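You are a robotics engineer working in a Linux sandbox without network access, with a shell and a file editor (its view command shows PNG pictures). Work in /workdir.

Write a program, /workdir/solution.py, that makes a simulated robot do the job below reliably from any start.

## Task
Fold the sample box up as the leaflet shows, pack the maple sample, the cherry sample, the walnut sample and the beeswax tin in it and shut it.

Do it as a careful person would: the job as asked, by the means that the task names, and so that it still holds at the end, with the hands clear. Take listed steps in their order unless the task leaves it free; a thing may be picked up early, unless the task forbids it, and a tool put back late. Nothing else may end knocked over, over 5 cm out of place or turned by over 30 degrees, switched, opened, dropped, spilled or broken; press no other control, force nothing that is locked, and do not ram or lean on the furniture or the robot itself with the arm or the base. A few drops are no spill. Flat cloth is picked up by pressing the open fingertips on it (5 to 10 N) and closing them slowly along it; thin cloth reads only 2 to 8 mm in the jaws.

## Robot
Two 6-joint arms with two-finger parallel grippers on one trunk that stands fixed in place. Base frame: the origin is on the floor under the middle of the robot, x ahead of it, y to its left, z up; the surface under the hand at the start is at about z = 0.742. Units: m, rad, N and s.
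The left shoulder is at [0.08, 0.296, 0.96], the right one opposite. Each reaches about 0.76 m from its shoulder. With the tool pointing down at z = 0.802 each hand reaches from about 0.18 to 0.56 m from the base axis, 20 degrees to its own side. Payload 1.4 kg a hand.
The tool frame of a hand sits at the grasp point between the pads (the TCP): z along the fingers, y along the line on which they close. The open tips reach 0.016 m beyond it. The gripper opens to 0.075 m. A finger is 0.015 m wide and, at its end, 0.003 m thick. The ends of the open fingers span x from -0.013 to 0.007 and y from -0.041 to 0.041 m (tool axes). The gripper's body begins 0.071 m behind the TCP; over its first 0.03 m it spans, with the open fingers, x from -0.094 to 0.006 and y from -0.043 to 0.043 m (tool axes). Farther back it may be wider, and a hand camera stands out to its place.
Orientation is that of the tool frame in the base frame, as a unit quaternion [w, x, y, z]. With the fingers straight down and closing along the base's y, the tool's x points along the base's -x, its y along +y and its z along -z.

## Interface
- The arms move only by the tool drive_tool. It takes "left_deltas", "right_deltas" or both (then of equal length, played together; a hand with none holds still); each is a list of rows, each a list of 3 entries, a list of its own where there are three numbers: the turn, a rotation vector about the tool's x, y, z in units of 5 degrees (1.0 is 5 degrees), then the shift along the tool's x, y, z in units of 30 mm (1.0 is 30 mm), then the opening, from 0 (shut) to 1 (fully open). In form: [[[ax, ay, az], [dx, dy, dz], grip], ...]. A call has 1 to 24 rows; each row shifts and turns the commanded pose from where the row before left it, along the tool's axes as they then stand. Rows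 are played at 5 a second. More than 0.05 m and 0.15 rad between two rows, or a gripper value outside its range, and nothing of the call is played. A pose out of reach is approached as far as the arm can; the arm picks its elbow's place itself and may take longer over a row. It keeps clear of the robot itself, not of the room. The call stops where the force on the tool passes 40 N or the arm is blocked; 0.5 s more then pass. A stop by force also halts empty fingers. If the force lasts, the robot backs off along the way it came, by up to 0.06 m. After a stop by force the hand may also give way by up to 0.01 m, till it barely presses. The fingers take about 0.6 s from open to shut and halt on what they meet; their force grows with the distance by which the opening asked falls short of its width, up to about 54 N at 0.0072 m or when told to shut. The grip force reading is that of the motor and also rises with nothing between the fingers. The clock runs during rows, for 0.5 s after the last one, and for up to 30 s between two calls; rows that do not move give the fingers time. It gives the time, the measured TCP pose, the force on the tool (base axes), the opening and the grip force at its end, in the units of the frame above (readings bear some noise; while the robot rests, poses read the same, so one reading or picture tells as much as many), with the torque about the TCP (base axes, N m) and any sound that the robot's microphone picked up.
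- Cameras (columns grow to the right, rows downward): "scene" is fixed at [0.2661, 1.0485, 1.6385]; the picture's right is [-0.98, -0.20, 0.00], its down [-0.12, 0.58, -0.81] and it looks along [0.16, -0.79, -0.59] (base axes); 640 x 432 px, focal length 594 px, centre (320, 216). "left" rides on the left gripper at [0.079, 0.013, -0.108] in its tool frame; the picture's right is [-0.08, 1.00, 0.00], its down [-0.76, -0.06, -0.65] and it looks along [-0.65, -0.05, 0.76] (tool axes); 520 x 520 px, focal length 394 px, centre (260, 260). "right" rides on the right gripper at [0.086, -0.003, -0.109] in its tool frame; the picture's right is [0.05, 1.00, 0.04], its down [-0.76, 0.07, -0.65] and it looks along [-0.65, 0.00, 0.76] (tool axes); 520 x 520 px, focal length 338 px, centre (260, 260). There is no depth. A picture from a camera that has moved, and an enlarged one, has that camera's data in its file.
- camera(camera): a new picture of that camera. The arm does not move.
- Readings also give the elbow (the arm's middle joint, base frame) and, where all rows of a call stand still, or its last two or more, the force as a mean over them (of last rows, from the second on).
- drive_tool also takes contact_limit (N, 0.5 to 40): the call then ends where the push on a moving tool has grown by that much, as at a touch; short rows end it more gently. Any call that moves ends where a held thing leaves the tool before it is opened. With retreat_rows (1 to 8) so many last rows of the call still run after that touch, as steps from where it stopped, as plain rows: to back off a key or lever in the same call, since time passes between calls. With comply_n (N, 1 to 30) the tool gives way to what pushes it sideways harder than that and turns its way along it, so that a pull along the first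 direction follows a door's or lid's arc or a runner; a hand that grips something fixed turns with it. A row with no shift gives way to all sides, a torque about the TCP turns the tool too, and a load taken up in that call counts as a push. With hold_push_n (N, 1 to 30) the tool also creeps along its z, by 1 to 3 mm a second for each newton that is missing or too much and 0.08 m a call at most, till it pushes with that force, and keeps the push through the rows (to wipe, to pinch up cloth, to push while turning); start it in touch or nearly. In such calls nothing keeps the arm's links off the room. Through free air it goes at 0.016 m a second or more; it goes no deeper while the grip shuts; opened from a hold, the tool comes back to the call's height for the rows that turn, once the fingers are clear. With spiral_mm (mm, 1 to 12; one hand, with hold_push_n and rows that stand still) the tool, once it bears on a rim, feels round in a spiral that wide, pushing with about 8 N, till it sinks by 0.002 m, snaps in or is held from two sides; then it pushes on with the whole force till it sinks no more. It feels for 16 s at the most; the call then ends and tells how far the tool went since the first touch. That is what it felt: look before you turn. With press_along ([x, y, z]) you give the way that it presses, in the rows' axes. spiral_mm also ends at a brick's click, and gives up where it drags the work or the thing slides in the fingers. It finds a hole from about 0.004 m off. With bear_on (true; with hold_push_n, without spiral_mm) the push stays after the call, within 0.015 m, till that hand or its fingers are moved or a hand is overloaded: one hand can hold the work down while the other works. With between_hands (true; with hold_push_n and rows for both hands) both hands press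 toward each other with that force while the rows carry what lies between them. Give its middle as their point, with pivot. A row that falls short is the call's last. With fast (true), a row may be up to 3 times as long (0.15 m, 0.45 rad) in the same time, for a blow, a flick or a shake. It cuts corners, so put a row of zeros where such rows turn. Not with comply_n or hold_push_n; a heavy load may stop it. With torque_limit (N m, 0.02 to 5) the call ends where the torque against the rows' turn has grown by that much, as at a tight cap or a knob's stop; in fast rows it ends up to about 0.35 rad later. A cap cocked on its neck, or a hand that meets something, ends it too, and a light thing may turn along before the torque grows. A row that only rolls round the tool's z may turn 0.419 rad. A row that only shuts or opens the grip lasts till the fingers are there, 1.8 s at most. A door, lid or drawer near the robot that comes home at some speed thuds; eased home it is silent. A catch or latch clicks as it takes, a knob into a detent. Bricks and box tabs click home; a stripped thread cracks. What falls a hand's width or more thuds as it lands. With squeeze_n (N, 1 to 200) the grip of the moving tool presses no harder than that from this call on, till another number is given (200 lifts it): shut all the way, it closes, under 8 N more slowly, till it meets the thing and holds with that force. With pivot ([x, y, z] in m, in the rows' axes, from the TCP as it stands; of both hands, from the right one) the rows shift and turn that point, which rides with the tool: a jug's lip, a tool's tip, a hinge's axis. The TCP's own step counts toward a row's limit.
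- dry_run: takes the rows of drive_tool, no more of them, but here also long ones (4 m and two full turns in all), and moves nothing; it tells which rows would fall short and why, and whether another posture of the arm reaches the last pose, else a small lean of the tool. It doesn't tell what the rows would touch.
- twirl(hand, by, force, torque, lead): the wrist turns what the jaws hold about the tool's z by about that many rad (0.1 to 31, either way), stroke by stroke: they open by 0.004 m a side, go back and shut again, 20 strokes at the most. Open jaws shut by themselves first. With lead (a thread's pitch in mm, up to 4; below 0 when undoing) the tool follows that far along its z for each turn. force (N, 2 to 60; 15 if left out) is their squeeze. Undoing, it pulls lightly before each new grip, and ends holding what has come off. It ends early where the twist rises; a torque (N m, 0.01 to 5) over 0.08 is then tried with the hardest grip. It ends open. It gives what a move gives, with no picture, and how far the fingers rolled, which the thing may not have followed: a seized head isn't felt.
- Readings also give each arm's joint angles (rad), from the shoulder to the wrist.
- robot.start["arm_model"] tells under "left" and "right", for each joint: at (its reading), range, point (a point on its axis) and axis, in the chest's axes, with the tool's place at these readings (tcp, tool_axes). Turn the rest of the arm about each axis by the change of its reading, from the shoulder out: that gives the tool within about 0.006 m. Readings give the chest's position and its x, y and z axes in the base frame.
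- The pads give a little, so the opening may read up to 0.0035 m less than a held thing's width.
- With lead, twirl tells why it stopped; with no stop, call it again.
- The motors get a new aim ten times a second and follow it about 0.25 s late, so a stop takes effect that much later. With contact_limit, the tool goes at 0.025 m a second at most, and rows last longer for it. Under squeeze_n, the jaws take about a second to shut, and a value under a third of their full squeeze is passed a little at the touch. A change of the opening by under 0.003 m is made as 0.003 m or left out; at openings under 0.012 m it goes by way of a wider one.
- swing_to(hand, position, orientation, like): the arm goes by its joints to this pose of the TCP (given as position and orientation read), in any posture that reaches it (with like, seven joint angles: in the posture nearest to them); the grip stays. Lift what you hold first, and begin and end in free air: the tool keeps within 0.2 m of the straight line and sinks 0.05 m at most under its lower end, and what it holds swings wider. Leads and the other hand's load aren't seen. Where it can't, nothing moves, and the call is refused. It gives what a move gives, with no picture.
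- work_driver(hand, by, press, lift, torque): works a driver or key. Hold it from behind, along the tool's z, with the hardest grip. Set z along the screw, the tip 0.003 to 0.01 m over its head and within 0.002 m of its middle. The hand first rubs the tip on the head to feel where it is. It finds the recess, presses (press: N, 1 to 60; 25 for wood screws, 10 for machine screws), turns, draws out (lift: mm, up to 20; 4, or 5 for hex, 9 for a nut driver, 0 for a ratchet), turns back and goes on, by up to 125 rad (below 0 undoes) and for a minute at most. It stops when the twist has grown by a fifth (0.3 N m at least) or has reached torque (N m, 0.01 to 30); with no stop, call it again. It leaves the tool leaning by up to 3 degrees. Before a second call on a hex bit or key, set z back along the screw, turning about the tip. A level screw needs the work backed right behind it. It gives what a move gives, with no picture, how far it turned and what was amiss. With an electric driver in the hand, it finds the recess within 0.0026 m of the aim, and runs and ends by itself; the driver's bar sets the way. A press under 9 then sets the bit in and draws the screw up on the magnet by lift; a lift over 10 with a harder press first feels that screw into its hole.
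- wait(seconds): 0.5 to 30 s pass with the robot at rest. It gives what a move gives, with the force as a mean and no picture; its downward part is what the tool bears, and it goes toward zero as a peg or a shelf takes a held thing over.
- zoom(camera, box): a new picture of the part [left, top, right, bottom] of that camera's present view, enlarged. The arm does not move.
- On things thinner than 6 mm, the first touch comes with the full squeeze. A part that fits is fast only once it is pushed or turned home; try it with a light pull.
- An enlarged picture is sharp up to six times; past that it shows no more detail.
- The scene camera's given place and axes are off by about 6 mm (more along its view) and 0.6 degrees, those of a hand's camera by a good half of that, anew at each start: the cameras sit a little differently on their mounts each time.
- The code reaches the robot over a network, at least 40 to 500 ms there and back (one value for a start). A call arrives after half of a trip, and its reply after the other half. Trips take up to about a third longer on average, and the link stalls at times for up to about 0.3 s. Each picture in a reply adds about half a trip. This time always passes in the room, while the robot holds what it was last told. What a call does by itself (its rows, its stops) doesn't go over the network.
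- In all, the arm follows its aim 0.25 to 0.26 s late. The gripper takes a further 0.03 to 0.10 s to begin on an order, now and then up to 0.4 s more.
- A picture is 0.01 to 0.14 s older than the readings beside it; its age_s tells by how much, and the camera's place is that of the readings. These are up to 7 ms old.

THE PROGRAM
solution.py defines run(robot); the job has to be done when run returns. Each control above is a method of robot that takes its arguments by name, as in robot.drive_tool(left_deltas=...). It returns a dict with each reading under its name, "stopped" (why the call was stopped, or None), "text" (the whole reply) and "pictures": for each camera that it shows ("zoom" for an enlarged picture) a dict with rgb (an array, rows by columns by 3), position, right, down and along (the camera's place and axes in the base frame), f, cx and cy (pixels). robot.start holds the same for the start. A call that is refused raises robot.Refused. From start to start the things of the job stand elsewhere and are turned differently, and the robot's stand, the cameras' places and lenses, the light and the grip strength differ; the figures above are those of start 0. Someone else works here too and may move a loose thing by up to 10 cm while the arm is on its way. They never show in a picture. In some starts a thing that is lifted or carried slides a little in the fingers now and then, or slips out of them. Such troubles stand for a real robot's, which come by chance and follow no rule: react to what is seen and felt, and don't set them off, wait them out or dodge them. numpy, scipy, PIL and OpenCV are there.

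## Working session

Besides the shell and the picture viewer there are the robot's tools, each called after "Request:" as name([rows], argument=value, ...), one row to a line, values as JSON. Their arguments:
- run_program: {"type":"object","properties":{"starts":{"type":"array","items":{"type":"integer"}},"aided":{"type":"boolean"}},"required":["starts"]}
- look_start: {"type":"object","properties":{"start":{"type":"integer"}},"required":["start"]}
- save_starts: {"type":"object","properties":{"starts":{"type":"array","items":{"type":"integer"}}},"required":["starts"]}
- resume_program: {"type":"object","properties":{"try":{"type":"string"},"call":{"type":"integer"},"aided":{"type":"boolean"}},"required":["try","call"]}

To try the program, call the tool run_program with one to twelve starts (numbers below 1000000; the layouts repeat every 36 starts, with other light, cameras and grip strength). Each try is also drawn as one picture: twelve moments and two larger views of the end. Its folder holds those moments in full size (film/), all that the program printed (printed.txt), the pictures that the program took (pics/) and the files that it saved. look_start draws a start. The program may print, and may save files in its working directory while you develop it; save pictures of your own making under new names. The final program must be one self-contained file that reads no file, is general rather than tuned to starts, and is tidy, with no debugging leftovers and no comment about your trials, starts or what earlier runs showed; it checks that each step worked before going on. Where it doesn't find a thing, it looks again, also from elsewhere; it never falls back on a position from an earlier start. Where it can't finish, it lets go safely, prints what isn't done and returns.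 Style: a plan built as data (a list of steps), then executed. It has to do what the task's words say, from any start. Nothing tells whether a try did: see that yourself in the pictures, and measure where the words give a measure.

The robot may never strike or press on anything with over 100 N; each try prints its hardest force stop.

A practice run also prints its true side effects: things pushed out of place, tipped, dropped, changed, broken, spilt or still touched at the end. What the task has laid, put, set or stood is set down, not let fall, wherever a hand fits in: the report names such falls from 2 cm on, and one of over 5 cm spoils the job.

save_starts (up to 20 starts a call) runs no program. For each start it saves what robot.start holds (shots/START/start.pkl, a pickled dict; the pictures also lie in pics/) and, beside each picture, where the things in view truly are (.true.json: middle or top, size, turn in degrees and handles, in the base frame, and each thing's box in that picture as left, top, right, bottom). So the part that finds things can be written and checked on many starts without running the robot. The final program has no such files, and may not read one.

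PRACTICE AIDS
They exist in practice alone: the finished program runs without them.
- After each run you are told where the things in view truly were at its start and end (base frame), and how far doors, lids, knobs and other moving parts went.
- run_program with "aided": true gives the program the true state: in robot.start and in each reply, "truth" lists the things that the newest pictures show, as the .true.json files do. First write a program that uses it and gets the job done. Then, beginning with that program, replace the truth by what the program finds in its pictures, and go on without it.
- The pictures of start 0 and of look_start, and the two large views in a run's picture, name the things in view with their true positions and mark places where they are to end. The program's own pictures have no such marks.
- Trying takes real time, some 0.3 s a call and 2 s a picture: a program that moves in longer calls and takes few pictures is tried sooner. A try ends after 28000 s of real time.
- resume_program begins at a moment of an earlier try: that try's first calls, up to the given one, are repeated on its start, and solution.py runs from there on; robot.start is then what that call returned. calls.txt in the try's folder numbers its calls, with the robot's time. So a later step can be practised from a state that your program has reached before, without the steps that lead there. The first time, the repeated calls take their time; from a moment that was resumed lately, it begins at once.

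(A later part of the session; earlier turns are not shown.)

```bash
cd /workdir && cat src/rig.py src/arm.py
```

```text
# ---------------------------------------------------------------- the robot

class Failure(Exception):
    """A step can't be done."""


class Halt(Failure):
    """The robot has ended a move early."""


def tool_axes(along, x_hint):
    """Orientation with the fingers along a direction and the camera's side toward another."""
    z = unit(along)
    x = unit(np.asarray(x_hint, float) - z * (z @ x_hint))
    return np.column_stack([x, np.cross(z, x), z])


class Goal:
    """A true pose of a tool, with the force that it exerts there at one of its points and the jaws' gap."""

    def __init__(self, place, force=(0, 0, 0), point=(0, 0, 0), opening=None, rows=1):
        self.pose, self.point, self.opening, self.rows = place, point, opening, rows
        self.load = np.concatenate([force, np.cross(place[:3, :3] @ point, force)])


class Rig:
    """Moves the arms to true poses and takes pictures from true places."""

    clicks = 0

    def __init__(self, robot):
        self.robot = robot
        self.reply = robot.start
        self.arms = {hand: Arm(robot.start, hand) for hand in HANDS}
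        self.scene = View(robot.start["pictures"]["scene"], "scene")
        self.tints = dict.fromkeys(("scene", *HANDS), USUAL_TINT)

    def joints(self, hand):
        """The motor angles, sharpened by the finer reading of the tool's position."""
        q = read_joints(self.reply, hand)
        T, J = self.arms[hand].chain.jacobian(q)
        return q + np.linalg.pinv(J[:3], 0.05) @ (self.reply[hand + "_position"] - T[:3, 3])

    def tool(self, hand):
        arm = self.arms[hand]
        return arm.frames(arm.short_of(self.joints(hand)), swing=arm.drift[0])[0]

    def aim(self, hand):
        return self.arms[hand].tool(self.arms[hand].aim)

    def gap(self, hand):
        return self.reply[hand + "_finger_gap"]

    def balls(self, hand):
        return arm_balls(self.arms[hand], self.joints(hand), self.gap(hand))

    def push(self, hand, point):
        """The force that a point of the tool exerts, from how far the joints trail their command."""
        arm, q = self.arms[hand], self.joints(hand)
        T, points, axes = arm.chain.frames(q)
        torques = STIFFNESS * (arm.chain.solve(arm.sent, q)[0] - q - arm.drift * DEAD_BAND)
        levers = np.cross(axes, apply(T, point) - points)
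        return np.linalg.lstsq(levers / FRICTION[:, None], torques / FRICTION, rcond=None)[0]

    def cut_short(self, hand):
        """Whether the motors' effort shows that the robot has dropped the command that was sent."""
        arm, q = self.arms[hand], self.joints(hand)
        T, J = arm.chain.jacobian(q)
        if np.linalg.norm(arm.sent[:3, 3] - T[:3, 3]) < (0.012 if arm.load.any() else 0.035):
            return False
        felt = -J.T @ np.concatenate([self.reply[hand + "_force"], self.reply[hand + "_wrist_torque"]])
        missing = STIFFNESS * (arm.chain.solve(arm.sent, q)[0] - q) - felt
        weights = np.linalg.inv(J.T * np.repeat((1.5, 0.05), 3) ** 2 @ J + np.diag(FRICTION ** 2))
        return missing @ weights @ missing > felt @ weights @ felt + 40

    def play(self, paths, tries=3, **options):
        """Plays lists of (motor angles, load, opening), aiming beyond them by what the joints give under the load."""
        rows = {hand: [] for hand in paths}
        for k in range(max(map(len, paths.values()))):
            ahead, parts = {}, 1
            for hand, path in paths.items():
                arm = self.arms[hand]
                q, arm.load, arm.grip = path[min(k, len(path) - 1)]
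                arm.drift, arm.aim = np.clip(arm.drift + (q - arm.aim) / 0.006, -1, 1), q
                ahead[hand] = arm.chain.forward(arm.beyond(q, arm.load) + arm.drift * DEAD_BAND)
                shift, angle = np.linalg.norm(difference(arm.sent, ahead[hand]).reshape(2, 3), axis=1)
                parts = max(parts, 1 + int(shift / 0.0499), 1 + int(angle / 0.1499))
            for hand, T in ahead.items():
                arm = self.arms[hand]
                for left in range(parts, 0, -1):
                    step = inverse(arm.sent) @ blend(arm.sent, T, 1 / left)
                    arm.sent = T if left == 1 else arm.sent @ step
                    rows[hand].append(([np.round(rotvec_of(step[:3, :3]) / np.radians(5), 6).tolist(),
                                        np.round(step[:3, 3] / 0.03, 6).tolist(), float(arm.grip)], arm.sent, k))
        for first in range(0, len(rows[hand]), 24):
            for hand in rows:
                options[hand + "_deltas"], sent, steps = map(list, zip(*rows[hand][first:first + 24]))
                self.arms[hand].sent = sent[-1]
            before = {hand: self.joints(hand) for hand in HANDS if hand not in paths}
            try:
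                self.reply = self.robot.drive_tool(**options)
            except self.robot.Refused:
                for hand in paths:
                    self.arms[hand].restart(self.joints(hand))
                raise Halt("a move was refused")
            self.clicks += self.reply["text"].count("click")
            if self.reply["stopped"] or "out of reach" in self.reply["text"] or any(map(self.cut_short, HANDS)):
                break
        else:
            return
        reason = self.reply["stopped"] or "".join(re.findall("out of reach.*", self.reply["text"])) or "the held thing left the tool"
        row = np.clip(int((re.findall(r"row (\d+)", reason) or [24])[0]), 1, len(steps)) - 1
        paths = {hand: path[min(steps[row], len(path) - 1):] for hand, path in paths.items()}
        for hand, path in paths.items():
            arm = self.arms[hand]
            (arm.aim, arm.load, arm.grip), arm.sent, arm.adrift = path[0], rows[hand][first + row][1], True
        if "out of reach" in reason:
            raise Halt("an arm has fallen short of its way")
        self.resume(before)
        card_slipped = "held thing" in reason and not any(len(arm.held) for arm in self.arms.values())
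        jolted = "force" in reason and all(np.linalg.norm((self.arms[hand].tool(path[0][0]) - self.tool(hand))[:3, 3]) < 0.012
                                           for hand, path in paths.items())
        if not (tries and (card_slipped or jolted)):
            raise Halt("an arm was stopped on its way")
        self.play(paths, tries - 1, **options)

    def resume(self, resting):
        """Takes up the commands after a stop, which drops them for both hands, so that a resting hand presses again."""
        self.reply, presses = self.robot.wait(seconds=1.0), {}
        for hand, arm in self.arms.items():
            if hand in resting and arm.load.any():
                presses[hand] = [(arm.aim, share * arm.load, arm.grip) for share in (0.3, 0.6, 0.8, 0.95)]
            arm.restart(resting.get(hand, self.joints(hand)))
        if presses:
            self.play(presses)

    def anchor(self, hand):
        """Makes a command that is only roughly known exact again. The hand has to be in free air."""
        arm = self.arms[hand]
        if arm.adrift and not arm.load.any():
            try:
                self.reply = self.robot.swing_to(
                    hand=hand, position=arm.sent[:3, 3].tolist(), like=self.reply[hand + "_joint angles"],
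                    orientation=np.roll(Rotation.from_matrix(arm.sent[:3, :3]).as_quat(), 1).tolist())
                arm.adrift = bool(self.reply["stopped"])
            except self.robot.Refused:
                pass
            if arm.adrift:
                arm.restart(self.joints(hand))

    def move(self, goals, speed=0.15, rest=0, **options):
        """Takes tools along straight lines through lists of goals, in step with each other."""
        goals = {hand: way if isinstance(way, list) else [way] for hand, way in goals.items()}
        paths = {hand: [(self.arms[hand].aim, self.arms[hand].load, self.arms[hand].grip)] for hand in goals}
        now = {hand: self.aim(hand) for hand in goals}
        for k in range(max(map(len, goals.values()))):
            ahead = {hand: way[k] for hand, way in goals.items() if k < len(way) and way[k] is not None}
            count = 1
            for hand, goal in ahead.items():
                step = difference(now[hand], goal.pose)
                count = max(count, goal.rows, int(np.ceil(max(
                    np.linalg.norm(step[:3]) / min(0.04, speed / 5), np.linalg.norm(step[3:]) / min(0.11, speed * 2),
                    np.linalg.norm(goal.load[:3] - paths[hand][-1][1][:3]) / 3))))
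            for hand, path in paths.items():
                q, load, grip = path[-1]
                for share in np.arange(1, count + 1) / count:
                    if hand not in ahead:
                        path.append(path[-1])
                        continue
                    goal = ahead[hand]
                    q, miss = self.arms[hand].solve(blend(now[hand], goal.pose, share), q)
                    if miss > 0.004:
                        raise Failure(f"the {hand} hand can't reach its way")
                    opening = grip if goal.opening is None else grip + (np.clip(goal.opening / 0.075, 0, 1) - grip) * share
                    path.append((q, load + (goal.load - load) * share, opening))
            now.update({hand: goal.pose for hand, goal in ahead.items()})
        self.play({hand: path[1:] + [path[-1]] * rest for hand, path in paths.items()}, **options)

    def swing(self, hand, stops):
        """Takes an arm through a list of motor angles."""
        arm, path = self.arms[hand], []
        fine = [a + (b - a) * share for a, b in zip([arm.aim] + stops, stops)
                for share in np.linspace(0, 1, 2 + int(np.abs(b - a).max() / 0.012))[1:]]
        T, q, previous = arm.sent, arm.aim, arm.aim
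        for ahead in fine:
            step = difference(T, arm.chain.forward(ahead))
            if np.linalg.norm(step[:3]) > 0.046 or np.linalg.norm(step[3:]) > 0.14 or np.abs(ahead - q).max() > 0.17:
                path.append(previous)
                T, q = arm.chain.forward(previous), previous
            previous = ahead
        self.play({hand: [(q, np.zeros(6), arm.grip) for q in path + [stops[-1]] * 3]})

    def look(self, hand):
        arm = self.arms[hand]
        picture = self.robot.camera(camera=hand)["pictures"][hand]
        view = View(picture, hand, self.tool(hand) @ arm.camera_on_tool(), self.tints[hand])
        view.joints, view.swing, view.gap = self.joints(hand), arm.drift[0], self.gap(hand)
        view.hide_solids(gripper_solids(view.gap), 6, arm.camera_on_tool())
        view.hide(self.balls(other_hand(hand)))
        view.hide(np.column_stack([apply(self.tool(hand), arm.held[:, :3]), arm.held[:, 3] + 0.003]))
        return view

    def look_scene(self, points):
        """An enlarged picture of the part of the scene that holds these points."""
        pixels = self.scene.pixels(points)
        low = np.clip(pixels.min(axis=0) - 8, 0, self.scene.size - 60)
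        high = np.clip(pixels.max(axis=0) + 8, low + 60, self.scene.size)
        reply = self.robot.zoom(camera="scene", box=[int(v) for v in (*low, *high)])
        view = View(reply["pictures"]["zoom"], "scene", self.scene.place, self.tints["scene"])
        view.hide(np.vstack([self.balls(hand) for hand in HANDS]))
        return view


FINGER_MARK = vec(0.0048, 0, 0.0165) + 0.003 * vec(-0.84, 0, -0.54)
JOINT_SCATTER = np.radians([0.06, 0.04, 0.04, 0.07, 0.1, 0.12])


class Survey:
    """Sightings of the flat blank and the fingertips, and the arms' and cameras' errors that explain them."""

    def __init__(self, rig, blank):
        self.rig = rig
        self.blanks = [blank]
        self.sightings = []
        self.fingertips = {}
        self.scene_error = np.zeros(6)

    def add(self, view, found):
        seen, covariance = found
        covariance = covariance + np.diag(vec(2, 2, 2, 8, 8, 4) * 1e-4) ** 2
        if view.camera in HANDS:
            _, points, axes = self.rig.arms[view.camera].frames(view.joints)
            R = self.blanks[-1][:3, :3]
            J = np.vstack([(np.cross(axes, self.blanks[-1][:3, 3] - points) @ R).T, (axes @ R).T]) * JOINT_SCATTER
            covariance = covariance + J @ J.T
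        self.sightings.append((view.without_picture(), len(self.blanks) - 1, seen, np.linalg.inv(np.linalg.cholesky(covariance))))

    def place_of(self, view, errors=None):
        """Where a picture was truly taken from."""
        if view.camera == "scene":
            return nudged(view.given, self.scene_error if errors is None else errors)
        arm = self.rig.arms[view.camera]
        return arm.frames(view.joints, errors, view.swing)[0] @ arm.camera_on_tool(errors)

    def misses(self, camera, errors, blanks):
        if camera == "scene":
            out = [errors / vec(0.006, 0.006, 0.012, 0.01, 0.01, 0.01)]
        else:
            arm = self.rig.arms[camera]
            out = [(errors - ERROR_USUAL) / ERROR_SPREAD]
            if camera in self.fingertips:
                view, travel, tips = self.fingertips[camera]
                marks = view.pixels(FINGER_MARK + np.outer([-0.5, 0.5], EY) * travel, arm.camera_on_tool(errors))
                thickness = (tips[3] - tips[2]) / 2
                out.append((marks - [tips[0] + thickness, tips[1] - thickness]).ravel() / 0.4)
        for view, stage, seen, weights in self.sightings:
            if view.camera == camera:
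                out.append(weights @ difference(np.eye(4), inverse(blanks[stage]) @ self.place_of(view, errors) @ seen))
        return np.concatenate(out)

    def solve(self):
        """Gauss-Newton over the blank's place and the errors of both arms and the scene camera."""
        def moved(step):
            return [nudged(blank, vec(u, v, step[0], 0, 0, angle))
                    for blank, (u, v, angle) in zip(self.blanks, step[1:ends[0]].reshape(-1, 3))]
        errors = {"scene": self.scene_error, **{hand: arm.errors for hand, arm in self.rig.arms.items()}}
        ends = np.cumsum([1 + 3 * len(self.blanks)] + [len(e) for e in errors.values()])
        for _ in range(3):
            rows, values = [], []
            for (camera, e), first, last in zip(errors.items(), ends, ends[1:]):
                value = self.misses(camera, e, self.blanks)
                J = np.zeros((len(value), ends[-1]))
                J[:, :ends[0]] = np.array([self.misses(camera, e, moved(d)) - value for d in 1e-6 * np.eye(ends[0])]).T
                J[:, first:last] = np.array([self.misses(camera, e + d, self.blanks) - value
                                             for d in 1e-6 * np.eye(len(e))]).T
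                trust = (1 + (value / 4) ** 2) ** -0.5
                rows.append(J * 1e6 * trust[:, None])
                values.append(value * trust)
            step = -np.linalg.lstsq(np.vstack(rows), np.concatenate(values), rcond=None)[0]
            self.blanks = moved(step)
            for e, first, last in zip(errors.values(), ends, ends[1:]):
                e += step[first:last]
            if np.abs(step).max() < 2e-3:
                break
        self.rig.scene.place = nudged(self.rig.scene.given, self.scene_error)


# ---------------------------------------------------------------- arms

# Kinds of error between an arm's readings and its true place: slots and usual size.
OFFSET, GAIN, SAG, PLAY, FOOT, MOUNT, LENGTH = (slice(6 * k, 6 * k + 6) for k in range(7))
ERROR_SPREAD = np.concatenate([
    np.radians([1.0, 1.0, 1.0, 2.5, 2.5, 2.5]),
    [0.006] * 6,
    np.radians([0.01, 0.08, 0.08, 0.3, 0.3, 0.01]),
    np.radians([0.05, 0.01, 0.01, 0.08, 0.08, 0.08]),
    [0.005] * 3, np.radians([1.0, 1.2, 0.3]),
    [0.003] * 3, np.radians([0.4] * 3),
    [0.003] * 6])
ERROR_USUAL = np.zeros(len(ERROR_SPREAD))
ERROR_USUAL[SAG] = np.radians([0, 0.05, 0.05, 0.25, 0.25, 0])
ERROR_USUAL[PLAY] = np.radians([0.13, 0, 0, 0.12, 0.12, 0.05])
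LINK_WEIGHTS = vec(0, 14, 10, 4.5, 4, 7)
CARRIES = np.triu(np.ones((6, 6)))
STIFFNESS = vec(80, 80, 80, 10, 10, 10)
FLEX = np.radians([0.05, 0.05, 0.05, 0.25, 0.25, 0.25])
FRICTION = vec(0.4, 0.6, 0.6, 0.06, 0.06, 0.06)
DEAD_BAND = 0.004


class Arm:
    """One arm: where its tool truly is for given motor angles, and the reverse."""

    def __init__(self, start, hand):
        self.hand = hand
        self.side = 1 if hand == "left" else -1
        self.chain = Chain(start, hand)
        self.errors = ERROR_USUAL.copy()
        self.mount = inverse(read_pose(start, hand)) @ camera_pose(start["pictures"][hand])
        self.sent = read_pose(start, hand)
        self.aim = self.chain.solve(self.sent, read_joints(start, hand))[0]
        self.grip = min(1.0, start[hand + "_finger_gap"] / 0.0745)
        self.load, self.drift = np.zeros(6), np.zeros(6)
        self.held = np.zeros((0, 4))
        self.adrift = False

    def restart(self, q):
        """Takes these motor angles for the command, after the robot has set it by itself."""
        self.aim, self.sent, self.load, self.adrift = q, self.chain.forward(q), np.zeros(6), True

    def frames(self, q, errors=None, swing=0.0):
        """True pose of the tool, true joint points and axes."""
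        e = self.errors if errors is None else errors
        T, points, axes = self.chain.frames(q)
        middles = (points + np.vstack([points[1:], apply(T, (-0.04, 0, -0.05))])) / 2
        lever = CARRIES @ (middles * LINK_WEIGHTS[:, None]) - points * (CARRIES @ LINK_WEIGHTS)[:, None]
        load = lever[:, 0] * axes[:, 1] - lever[:, 1] * axes[:, 0]
        lean = np.tanh(load / 0.05)
        lean[0] = -swing
        bent = q + e[OFFSET] + e[GAIN] * (q - vec(0.5, 0.6, 1.4, 1, 1.5, 0)) + e[SAG] * load + e[PLAY] * lean
        T, points, axes = self.chain.frames(bent)
        T[:3, 3] += e[LENGTH] @ np.diff(np.vstack([points, T[:3, 3]]), axis=0)
        foot = about(points[0], rot(e[FOOT][3:]))
        foot[:3, 3] += e[FOOT][:3]
        return foot @ T, apply(foot, points), axes @ foot[:3, :3].T

    def tool(self, q):
        return self.frames(q)[0]

    def beyond(self, q, load):
        """The motor angles to ask for so that the soft joints stay at q while the tool exerts a load."""
        return q + self.chain.jacobian(q)[1].T @ load * (1 / STIFFNESS + FLEX)

    def short_of(self, q):
        """The motor angles that would give the same pose as these without the present load."""
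        return q - self.chain.jacobian(q)[1].T @ self.load * FLEX

    def camera_on_tool(self, errors=None):
        e = (self.errors if errors is None else errors)[MOUNT]
        return self.mount @ pose(rot(e[3:]), e[:3])

    def solve(self, goal, seed, margin=0.02):
        """Motor angles that bring the tool truly to the pose, and what is left over (m)."""
        q, miss = np.array(seed, float), 0.0
        for _ in range(4):
            before = q
            q, miss = self.chain.solve(goal @ inverse(self.tool(q)) @ self.chain.forward(q), q, margin)
            if np.abs(q - before).max() < 4e-3:
                break
        return q, miss
```

```bash
cd /workdir && cat src/job.py src/space.py
```

```text
# ---------------------------------------------------------------- moving and looking

TIP = vec(-0.001, 0, 0.0165)
USUAL_POSTURE = vec(0.5, 0.5, 1.4, 1, 1.57, 0)
PARKED = vec(-0.3, -0.7, 2.2, 1.2, 1.57, 0)
OVERVIEW = [vec(1.2, -0.4, 1.8, 1.3, 2.1, -1.8), vec(0.8, -0.4, 1.4, 1.3, 1.4, -1.7), vec(0.4, 0.1, 1.0, 1.3, 1.9, -1.9),
            vec(0.3, -0.1, 1.4, 1.4, 2.2, -1.9), vec(-0.2, -0.5, 1.9, 1.3, 2.2, -1.7)]


def tip_at(R, point, tip=TIP):
    return pose(R, point - R @ tip)


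def lowest(R):
    """The part of the shut fingertips that meets a level surface first."""
    return TIP - vec(0.005, 0.003, 0) * np.tanh(15 * R[2, :3])


def raised(T, height):
    return pose(None, height * EZ) @ T


def withdrawn(T, height=0.055):
    """A hand's pose, raised along what stands between its jaws."""
    return pose(None, height * unit(EZ - T[:3, 1] * T[2, 1])) @ T


def borne_out(tally, names):
    """The share of these panels' edges that was found where it was looked for."""
    return np.divide(*sum((tally[name] for name in names), vec(3, 3)))


class Option:
    """A way for a hand to do something: what speaks against it, the poses that it passes, and any detail."""

    def __init__(self, cost, poses, detail=None):
        self.cost, self.poses, self.detail = cost, poses, detail
        self.postures = self.balls = None

    def __lt__(self, other):
        return self.cost < other.cost


class Bench:
    """What is known of the workplace, and how the arms get about in it."""

    def __init__(self, robot):
        self.rig = Rig(robot)
        self.table = 0.742
        self.tabletop = Block(np.eye(4), (0.6, -0.5, 0), (1, 0.4, 1.1))
        self.carton, self.unsure = None, {}
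        self.items, self.packed, self.carried, self.grasp = {}, {}, None, None
        self.clasping = {}
        self.setbacks, self.random = 0, np.random.default_rng(2)

    def low_things(self, but=()):
        """The table and what lies on it, but for some panels or items."""
        return ([floor(self.table)] + (self.carton.blocks(but=but) if self.carton else [])
                + [item.block() for name, item in self.items.items() if name not in (*but, *self.packed, self.carried)])

    def travel(self, hand, q, extra=()):
        arm = self.rig.arms[hand]
        self.rig.anchor(hand)
        if np.abs(arm.aim - q).max() < 1e-3:
            return
        obstacles = TRUNK + [self.tabletop] + self.low_things() + [Balls(self.rig.balls(other_hand(hand)))] + list(extra)
        way = find_way(arm, q, self.rig.gap(hand), obstacles)
        if way is None:
            raise Failure(f"the {hand} arm finds no free way")
        self.rig.swing(hand, way)

    def park(self, hand):
        self.let_go(hand)
        self.travel(hand, PARKED)

    def postures(self, hand, poses):
        """Motor angles for a series of poses; None if one is out of reach."""
        arm, found = self.rig.arms[hand], [USUAL_POSTURE]
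        for T in poses:
            if np.linalg.norm(apply(T, (-0.044, 0, -0.166)) - arm.chain.points[0] - 0.04 * EZ) > 0.62:
                return None
            q, miss = arm.solve(T, found[-1])
            if miss > 5e-4:
                return None
            found.append(q)
        return found[1:]

    def feasible(self, hand, options, gap=0.0, but=(), avoid=(), fingers=6, still=99, press=0, pressing=1, also=()):
        """Yields the options that are in reach and leave room, the best first, with their postures and the space they take."""
        arm, options, ready = self.rig.arms[hand], list(options), []
        high, low = TRUNK + [self.tabletop], self.low_things(but) + list(also)
        for option in options:
            option.cost += self.random.uniform(0, 12 * self.setbacks)
        for option in sorted(options):
            while ready and ready[0].cost <= option.cost:
                yield heapq.heappop(ready)
            option.postures, spaces, room = self.postures(hand, option.poses), [], 1.0
            for k, q in enumerate(option.postures or ()):
                spaces.append(arm_balls(arm, q, gap))
                room = min(room, np.min((q - arm.chain.low) / SAFE_FROM_LOW), np.min((arm.chain.high - q) / SAFE_FROM_HIGH),
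                           *((thing.clearance(spaces[k]) - 0.008) / 0.025 for thing in high),
                           *((thing.clearance(spaces[k]) - 0.012) / 0.04 for thing in avoid),
                           *(thing.clearance(spaces[k][fingers:]) / 0.012 for thing in (low if k < still else low[:1])))
            if spaces and room > 0 and press:
                spaces.append(arm_balls(arm, arm.beyond(option.postures[pressing], Goal(option.poses[pressing], -press * EZ, TIP).load), gap))
                room = min(room, *((thing.clearance(spaces[-1]) - 0.008) / 0.025 for thing in [*TRUNK, *avoid]))
            if spaces and room > 0:
                option.cost += 40 * (1 - room) + 70 * max(0, 1.1 - min(q[2] for q in option.postures))
                option.balls = np.vstack(spaces)
                option.room = room #D
                heapq.heappush(ready, option)
        yield from sorted(ready)

    def choose(self, hand, options, *limits, **more):
        for option in self.feasible(hand, options, *limits, **more):
            tell(self, hand, option) #D
            return option
        raise Failure(f"the {hand} hand has no room")

    def team(self, workers, holders):
        """The best pair of a working and a holding hand's options that keep clear of each other."""
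        workers, best = list(itertools.islice(workers, 30)), (np.inf, None)
        for holder in holders if workers else ():
            if holder.cost + workers[0].cost >= best[0]:
                break
            for worker in itertools.takewhile(lambda worker: holder.cost + worker.cost < best[0], workers):
                room = min(1, (Balls(worker.balls).clearance(holder.balls) - 0.008) / 0.025)
                if room > 0:
                    best = min(best, (holder.cost + worker.cost + 40 * (1 - room), (worker, holder)))
        if best[1] is None:
            raise Failure("the hands have no room to work together")
        tell(self, 'work', best[1][0]); tell(self, 'hold', best[1][1], 'apart %.0f total %.0f' % (1000 * Balls(best[1][0].balls).clearance(best[1][1].balls), best[0])) #D
        return best[1]

    def leanings(self, hand, point, most=50):
        """(Cost, orientation) of a hand that points down at a place."""
        home = unit((self.rig.arms[hand].chain.points[0] - point) * (1, 1, 0))
        for lean in range(0, most + 1, 10):
            for aside in (0, -30, 30, -60, 60, -90, 90) if lean else (0,):
                tilt = turn(np.cross(EZ, turn(EZ, aside) @ home), lean)
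                for roll in (0, -45, 45, -90, 90):
                    yield lean ** 2 / 30 + abs(aside) / 30 + abs(roll) / 30, tilt @ tool_axes(-EZ, turn(EZ, roll) @ home)

    def approach(self, hand, option, gap, joining=False):
        """Takes a hand to the first pose of an option. Unless it joins the other hand, that one makes way if it must."""
        self.set_gap(hand, gap)
        if not joining and Balls(option.balls).clearance(self.rig.balls(other_hand(hand))) < 0.03:
            self.park(other_hand(hand))
        self.travel(hand, option.postures[0])

    def hold(self, hand, spots, workers, force=24, also=()):
        """Presses the box to the table at one of the spots (cost, nearer, lidward). Gives the other hand's option that suits it."""
        options = [Option(cost + more, [tip_at(R, self.carton.at(*spot, up), lowest(R)) for up in (30, 1.5, 70)])
                   for cost, *spot in spots if self.tabletop.room(self.carton.at(*spot, 0)[None]) > 0.004
                   for more, R in self.leanings(hand, self.carton.at(*spot, 0), 40)]
        worker, holder = self.team(workers, self.feasible(hand, options, press=force, also=also))
        self.approach(hand, holder, 0)
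        T = self.recheck(hand) @ holder.poses[1]
        self.rig.move({hand: [Goal(raised(T, 0.006)), Goal(raised(T, -0.001), rows=2), Goal(T, -force * EZ, lowest(T))]}, speed=0.06)
        return worker

    def clasps(self, handles):
        """(Cost, pose) of a hand that has a wall between its jaws; handles gives the spots for each wall."""
        carton = self.carton
        for wall, spots in handles.items():
            panel = carton.panels[wall]
            along = carton.place[:3, :3] @ panel.axis
            slope = carton.frames({wall: np.interp(carton.angles[wall], (40, 75, 180), (52, 75, 180)) - 90})[wall] @ inverse(carton.place)
            for (cost, *spot), side, lean in itertools.product(spots, (1, -1), range(-50, 51, 10)):
                R = turn(np.cross(EZ, along), lean) @ tool_axes(-EZ, side * along)
                yield cost + lean ** 2 / 40, slope @ tip_at(R, carton.at(*spot, 1000 * panel.length - 23))

    def clasp(self, hand, option, force=8, squeeze=25):
        """Takes a wall between the jaws and holds the box down by it."""
        T = self.recheck(hand) @ option.poses[1]
        self.clasping[hand] = T
        self.rig.move({hand: [Goal(withdrawn(T, 0.035)), Goal(T), Goal(T, opening=0), Goal(T, rows=5), Goal(T, -force * EZ, TIP)]},
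                      speed=0.06, squeeze_n=squeeze)
        return T

    def hold_by(self, hand, handles, workers):
        """Holds the box by a wall. Gives the other hand's option that suits it."""
        options = [Option(cost, [withdrawn(T), T]) for cost, T in self.clasps(handles)]
        worker, holder = self.team(workers, self.feasible(hand, options, 0.03, but=self.carton.carried_by(*handles), press=8))
        self.approach(hand, holder, 0.034)
        self.clasp(hand, holder)
        return worker

    def let_go(self, hand, height=0.06):
        """Lifts a hand that presses on the box or clasps it."""
        if hand in self.clasping:
            T = self.rig.tool(hand)
            self.rig.move({hand: [Goal(T, opening=0.034), Goal(T, rows=4), Goal(withdrawn(T, height))]}, squeeze_n=200)
            del self.clasping[hand]
        elif self.rig.arms[hand].load.any():
            T = self.rig.aim(hand)
            self.rig.move({hand: [Goal(T), Goal(raised(T, 0.01), rows=2), Goal(raised(T, height))]})

    def free_hands(self):
        for hand in HANDS:
            self.let_go(hand)

    def settle(self, hand, goal, within=0.0012):
        """Brings a hand that has come to rest near a goal closer to it."""
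        for _ in range(3):
            lag = goal.pose[:3, 3] - self.rig.tool(hand)[:3, 3]
            if np.linalg.norm(lag) < within:
                break
            further = copy.copy(goal)
            further.pose = pose(None, np.clip(0.8 * lag, -0.006, 0.006)) @ self.rig.aim(hand)
            self.rig.move({hand: further})

    def set_gap(self, hand, gap):
        if abs(self.rig.arms[hand].grip * 0.075 - gap) > 1e-4:
            self.rig.move({hand: Goal(self.rig.aim(hand), opening=gap)}, rest=2, squeeze_n=200)

    def viewpoint(self, hand, point, toward):
        """Takes a hand to where its camera looks down on a point, from about the given side."""
        arm, options = self.rig.arms[hand], []
        sight = arm.mount[:3, :3] @ unit((0, -0.17, 1))
        for aside in range(-150, 181, 30):
            for lean in (-20, 0, 20):
                for sideways in (0, -20, 20):
                    R = tool_axes(-EZ, turn(EZ, aside) @ toward) @ turn(EY, -lean) @ turn(EX, sideways)
                    for distance in (0.33, 0.39):
                        T = tip_at(R, point, arm.mount[:3, 3] + distance * sight)
                        options.append(Option(abs(aside) / 4 + (lean + 20) / 5 + abs(sideways) / 10 + 30 * distance, [T]))
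        avoid = [Balls(self.rig.balls(other_hand(hand))), floor(self.table + 0.02)]
        self.travel(hand, self.choose(hand, options, self.rig.gap(hand), fingers=0, avoid=avoid).postures[0])

    def watch(self, *hands, reach=0.015):
        """Finds the box and the creases in doubt anew, with these hands' cameras and the scene camera."""
        carton, corners = self.carton, self.carton.corners()
        for hand in hands:
            self.rig.anchor(hand)
        views = [*map(self.rig.look, hands), self.rig.look_scene(np.vstack([corners, corners + 0.05 * EZ]))]
        halfway = {name: np.mean(span) for name, span in self.unsure.items()}
        for reach in [reach] + [wider for wider in (0.048, 0.12) if wider > reach]:
            best, found = 0.52, None
            for guess in ({}, halfway)[:1 + bool(halfway)]:
                trial, looks = copy.copy(carton), [*map(copy.copy, views)]
                trial.angles = {**carton.angles, **guess}
                tally = trial.track(looks, self.unsure, reach)
                report(self, looks, (copy.deepcopy(carton), [view.place for view in views]), self.unsure, reach, tally, trial) #D
                strain = max(np.linalg.norm(np.cross(*(apply(inverse(eye.place), trial.place[:3, 3]) for eye in (view, look))))
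                             / np.linalg.norm((view.place - trial.place)[:3, 3]) for view, look in zip(views, looks))
                if (strain < 0.008 and sum(tally.values())[0] > 40 and borne_out(tally, tally) > best
                        and borne_out(tally, carton.carried_by(*self.unsure)) > 0.43):
                    best, found = borne_out(tally, tally), (trial, looks)
                if best > 0.68:
                    break
            if found:
                carton.place, carton.angles, self.unsure = found[0].place, found[0].angles, {}
                return found[1]
        raise Failure("the box isn't seen where it should be")

    def inspect(self, hand, reach=0.03):
        """Takes both hands off the box and finds it anew from above. Gives the hand's view."""
        self.free_hands()
        self.park(other_hand(hand))
        middle = self.carton.corners().mean(axis=0)
        self.viewpoint(hand, middle, self.rig.arms[hand].chain.points[0] - middle)
        return self.watch(hand, reach=reach)[0]

    def recheck(self, *hands):
        """Makes sure that the box is still about where the hands were sent. Gives the way that it has moved."""
        before = self.carton.place
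        self.watch(*hands, reach=0.006)
        if np.linalg.norm(difference(before, self.carton.place) * (1, 1, 0, 0, 0, 0.15)) > 0.02:
            raise Failure("the box has been moved")
        return self.carton.place @ inverse(before)


# ---------------------------------------------------------------- free space

def hand_balls(gap, camera):
    """Balls (x, y, z, radius in the tool frame) that cover a hand and its camera."""
    half = gap / 2
    finger = [(-0.001, 0.0015, 0.012, 0.005), (-0.004, 0.002, 0.002, 0.009), (-0.008, 0.004, -0.014, 0.014),
              (-0.019, 0.004, -0.017, 0.012), (-0.008, 0.008, -0.034, 0.015), (-0.034, 0.008, -0.038, 0.016),
              (-0.008, 0.013, -0.062, 0.019), (-0.033, 0.013, -0.060, 0.018), (-0.058, 0.013, -0.063, 0.018),
              (-0.082, 0.013, -0.070, 0.018)]
    balls = [(x, side * (half + y), z, r) for x, y, z, r in finger for side in (1, -1)]
    balls += [(x, y, -0.085, 0.026) for x in (-0.013, -0.044, -0.075) for y in (-0.026, 0.026)]
    balls += [(-0.044, 0, -0.115, 0.036), (-0.044, 0, -0.15, 0.036), (-0.044, 0, -0.185, 0.04), (-0.085, 0, -0.11, 0.02)]
    rod = vec(-0.02, 0, -0.125)
    balls += [(*(rod + (camera - rod) * share), 0.011) for share in (0.2, 0.4, 0.6, 0.8)]
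    return np.array(balls + [(*(camera + vec(0.008, 0, -0.01)), 0.021)])


def arm_balls(arm, q, gap):
    """Balls (base frame) that cover an arm from the shoulder to the fingertips."""
    T, points, axes = arm.frames(q)
    hand = np.vstack([hand_balls(gap, arm.mount[:3, 3]), arm.held])
    hand[:, :3] = apply(T, hand[:, :3])
    forearm = points[2] + rot(-axes[2] * 1.33) @ unit(points[3] - points[2]) * 0.06
    links = [(*(a + (b - a) * share), radius) for a, b, count, radius in
             ((points[1], points[2], 6, 0.046), (forearm, points[3], 7, 0.041), (points[3], points[4], 3, 0.042))
             for share in np.linspace(0, 1, count)]
    return np.vstack([hand, links[1:]])


class Block:
    """An obstacle: a cuboid given by its pose and its extent in that frame."""

    def __init__(self, place, low, high):
        self.into = inverse(place)
        self.middle, self.half = (vec(*high) + low) / 2, (vec(*high) - low) / 2

    def clearance(self, balls):
        beyond = np.abs(apply(self.into, balls[:, :3]) - self.middle) - self.half
        return (np.sqrt((np.maximum(beyond, 0) ** 2).sum(axis=1)) + np.minimum(beyond.max(axis=1), 0) - balls[:, 3]).min()


class Balls:
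    """An arm as an obstacle for the other one. The robot wants more room round the links, the thickest balls, than round the hands."""

    def __init__(self, balls):
        self.balls = balls

    def clearance(self, balls):
        radii, own = (some[:, 3] + 0.017 * (some[:, 3] > 0.04) for some in (balls, self.balls))
        return np.min(cdist(balls[:, :3], self.balls[:, :3]) - radii[:, None] - own)


def floor(level):
    """The obstacle that fills everything ahead of the robot up to a level."""
    return Block(np.eye(4), (0.1, -2, 0), (2, 2, level))


TRUNK = [Block(np.eye(4), (-0.2, -0.41, 0.798), (0.16, 0.41, 0.86)),
         Block(np.eye(4), (-0.12, -0.06, 0.0), (0.03, 0.06, 1.6))]


def find_way(arm, goal, gap, obstacles, wish=0.025):
    """Motor angles to pass through from the arm's aim to a goal, clear of the obstacles; None if there's no way."""
    def room(q):
        balls = arm_balls(arm, q, gap)
        return min(obstacle.clearance(balls) for obstacle in obstacles)

    start = arm.aim
    ends = [(q, min(wish, room(q) - 0.002)) for q in (start, goal)]

    def free(q):
        return room(q) > min([wish] + [least + 0.04 * np.abs(q - end).max() for end, least in ends])

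    def straight(a, b):
        shares = np.linspace(0, 1, 2 + int(np.abs(b - a) @ vec(1, 1, 1, 0.6, 0.5, 0.35) / 0.05))[1:]
        return all(free(a + (b - a) * share) for share in random.permutation(shares))

    random = np.random.default_rng(0)
    if straight(start, goal):
        return [goal]
    trees = [[(start, None)], [(goal, None)]]
    for attempt in range(1500):
        tree, other = trees[attempt % 2], trees[1 - attempt % 2]
        spread = min(1.0, 0.2 + attempt / 150) * vec(0.5, 0.6, 0.6, 0.7, 0.6, 0.7)
        aim = start + (goal - start) * random.uniform() + random.normal(size=6) * spread - vec(0, 0.2, 0, 0, 0, 0)
        near = min(tree, key=lambda node: np.abs(node[0] - aim).sum())
        q = near[0] + (aim - near[0]) * random.choice([0.25, 0.5, 1.0])
        q = np.clip(q, arm.chain.low + SAFE_FROM_LOW, arm.chain.high - SAFE_FROM_HIGH)
        if not straight(near[0], q):
            continue
        tree.append((q, near))
        for link in (other[0], min(other, key=lambda node: np.abs(node[0] - q).sum())):
            if straight(q, link[0]):
                halves = []
                for node in (tree[-1], link)[::1 - 2 * (attempt % 2)]:
                    halves.append([])
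                    while node:
                        halves[-1].append(node[0])
                        node = node[1]
                stops, way = halves[0][::-1] + halves[1], []
                while len(stops) > 1:
                    stops = stops[next(k for k in range(len(stops) - 1, 0, -1) if k == 1 or straight(stops[0], stops[k])):]
                    way.append(stops[0])
                return way
    return None


SAFE_FROM_LOW = vec(0.1, 0.3, 0.35, 0.1, 0.3, 0.05)
SAFE_FROM_HIGH = vec(0.1, 0.1, 0.3, 0.06, 0.3, 0.05)
```

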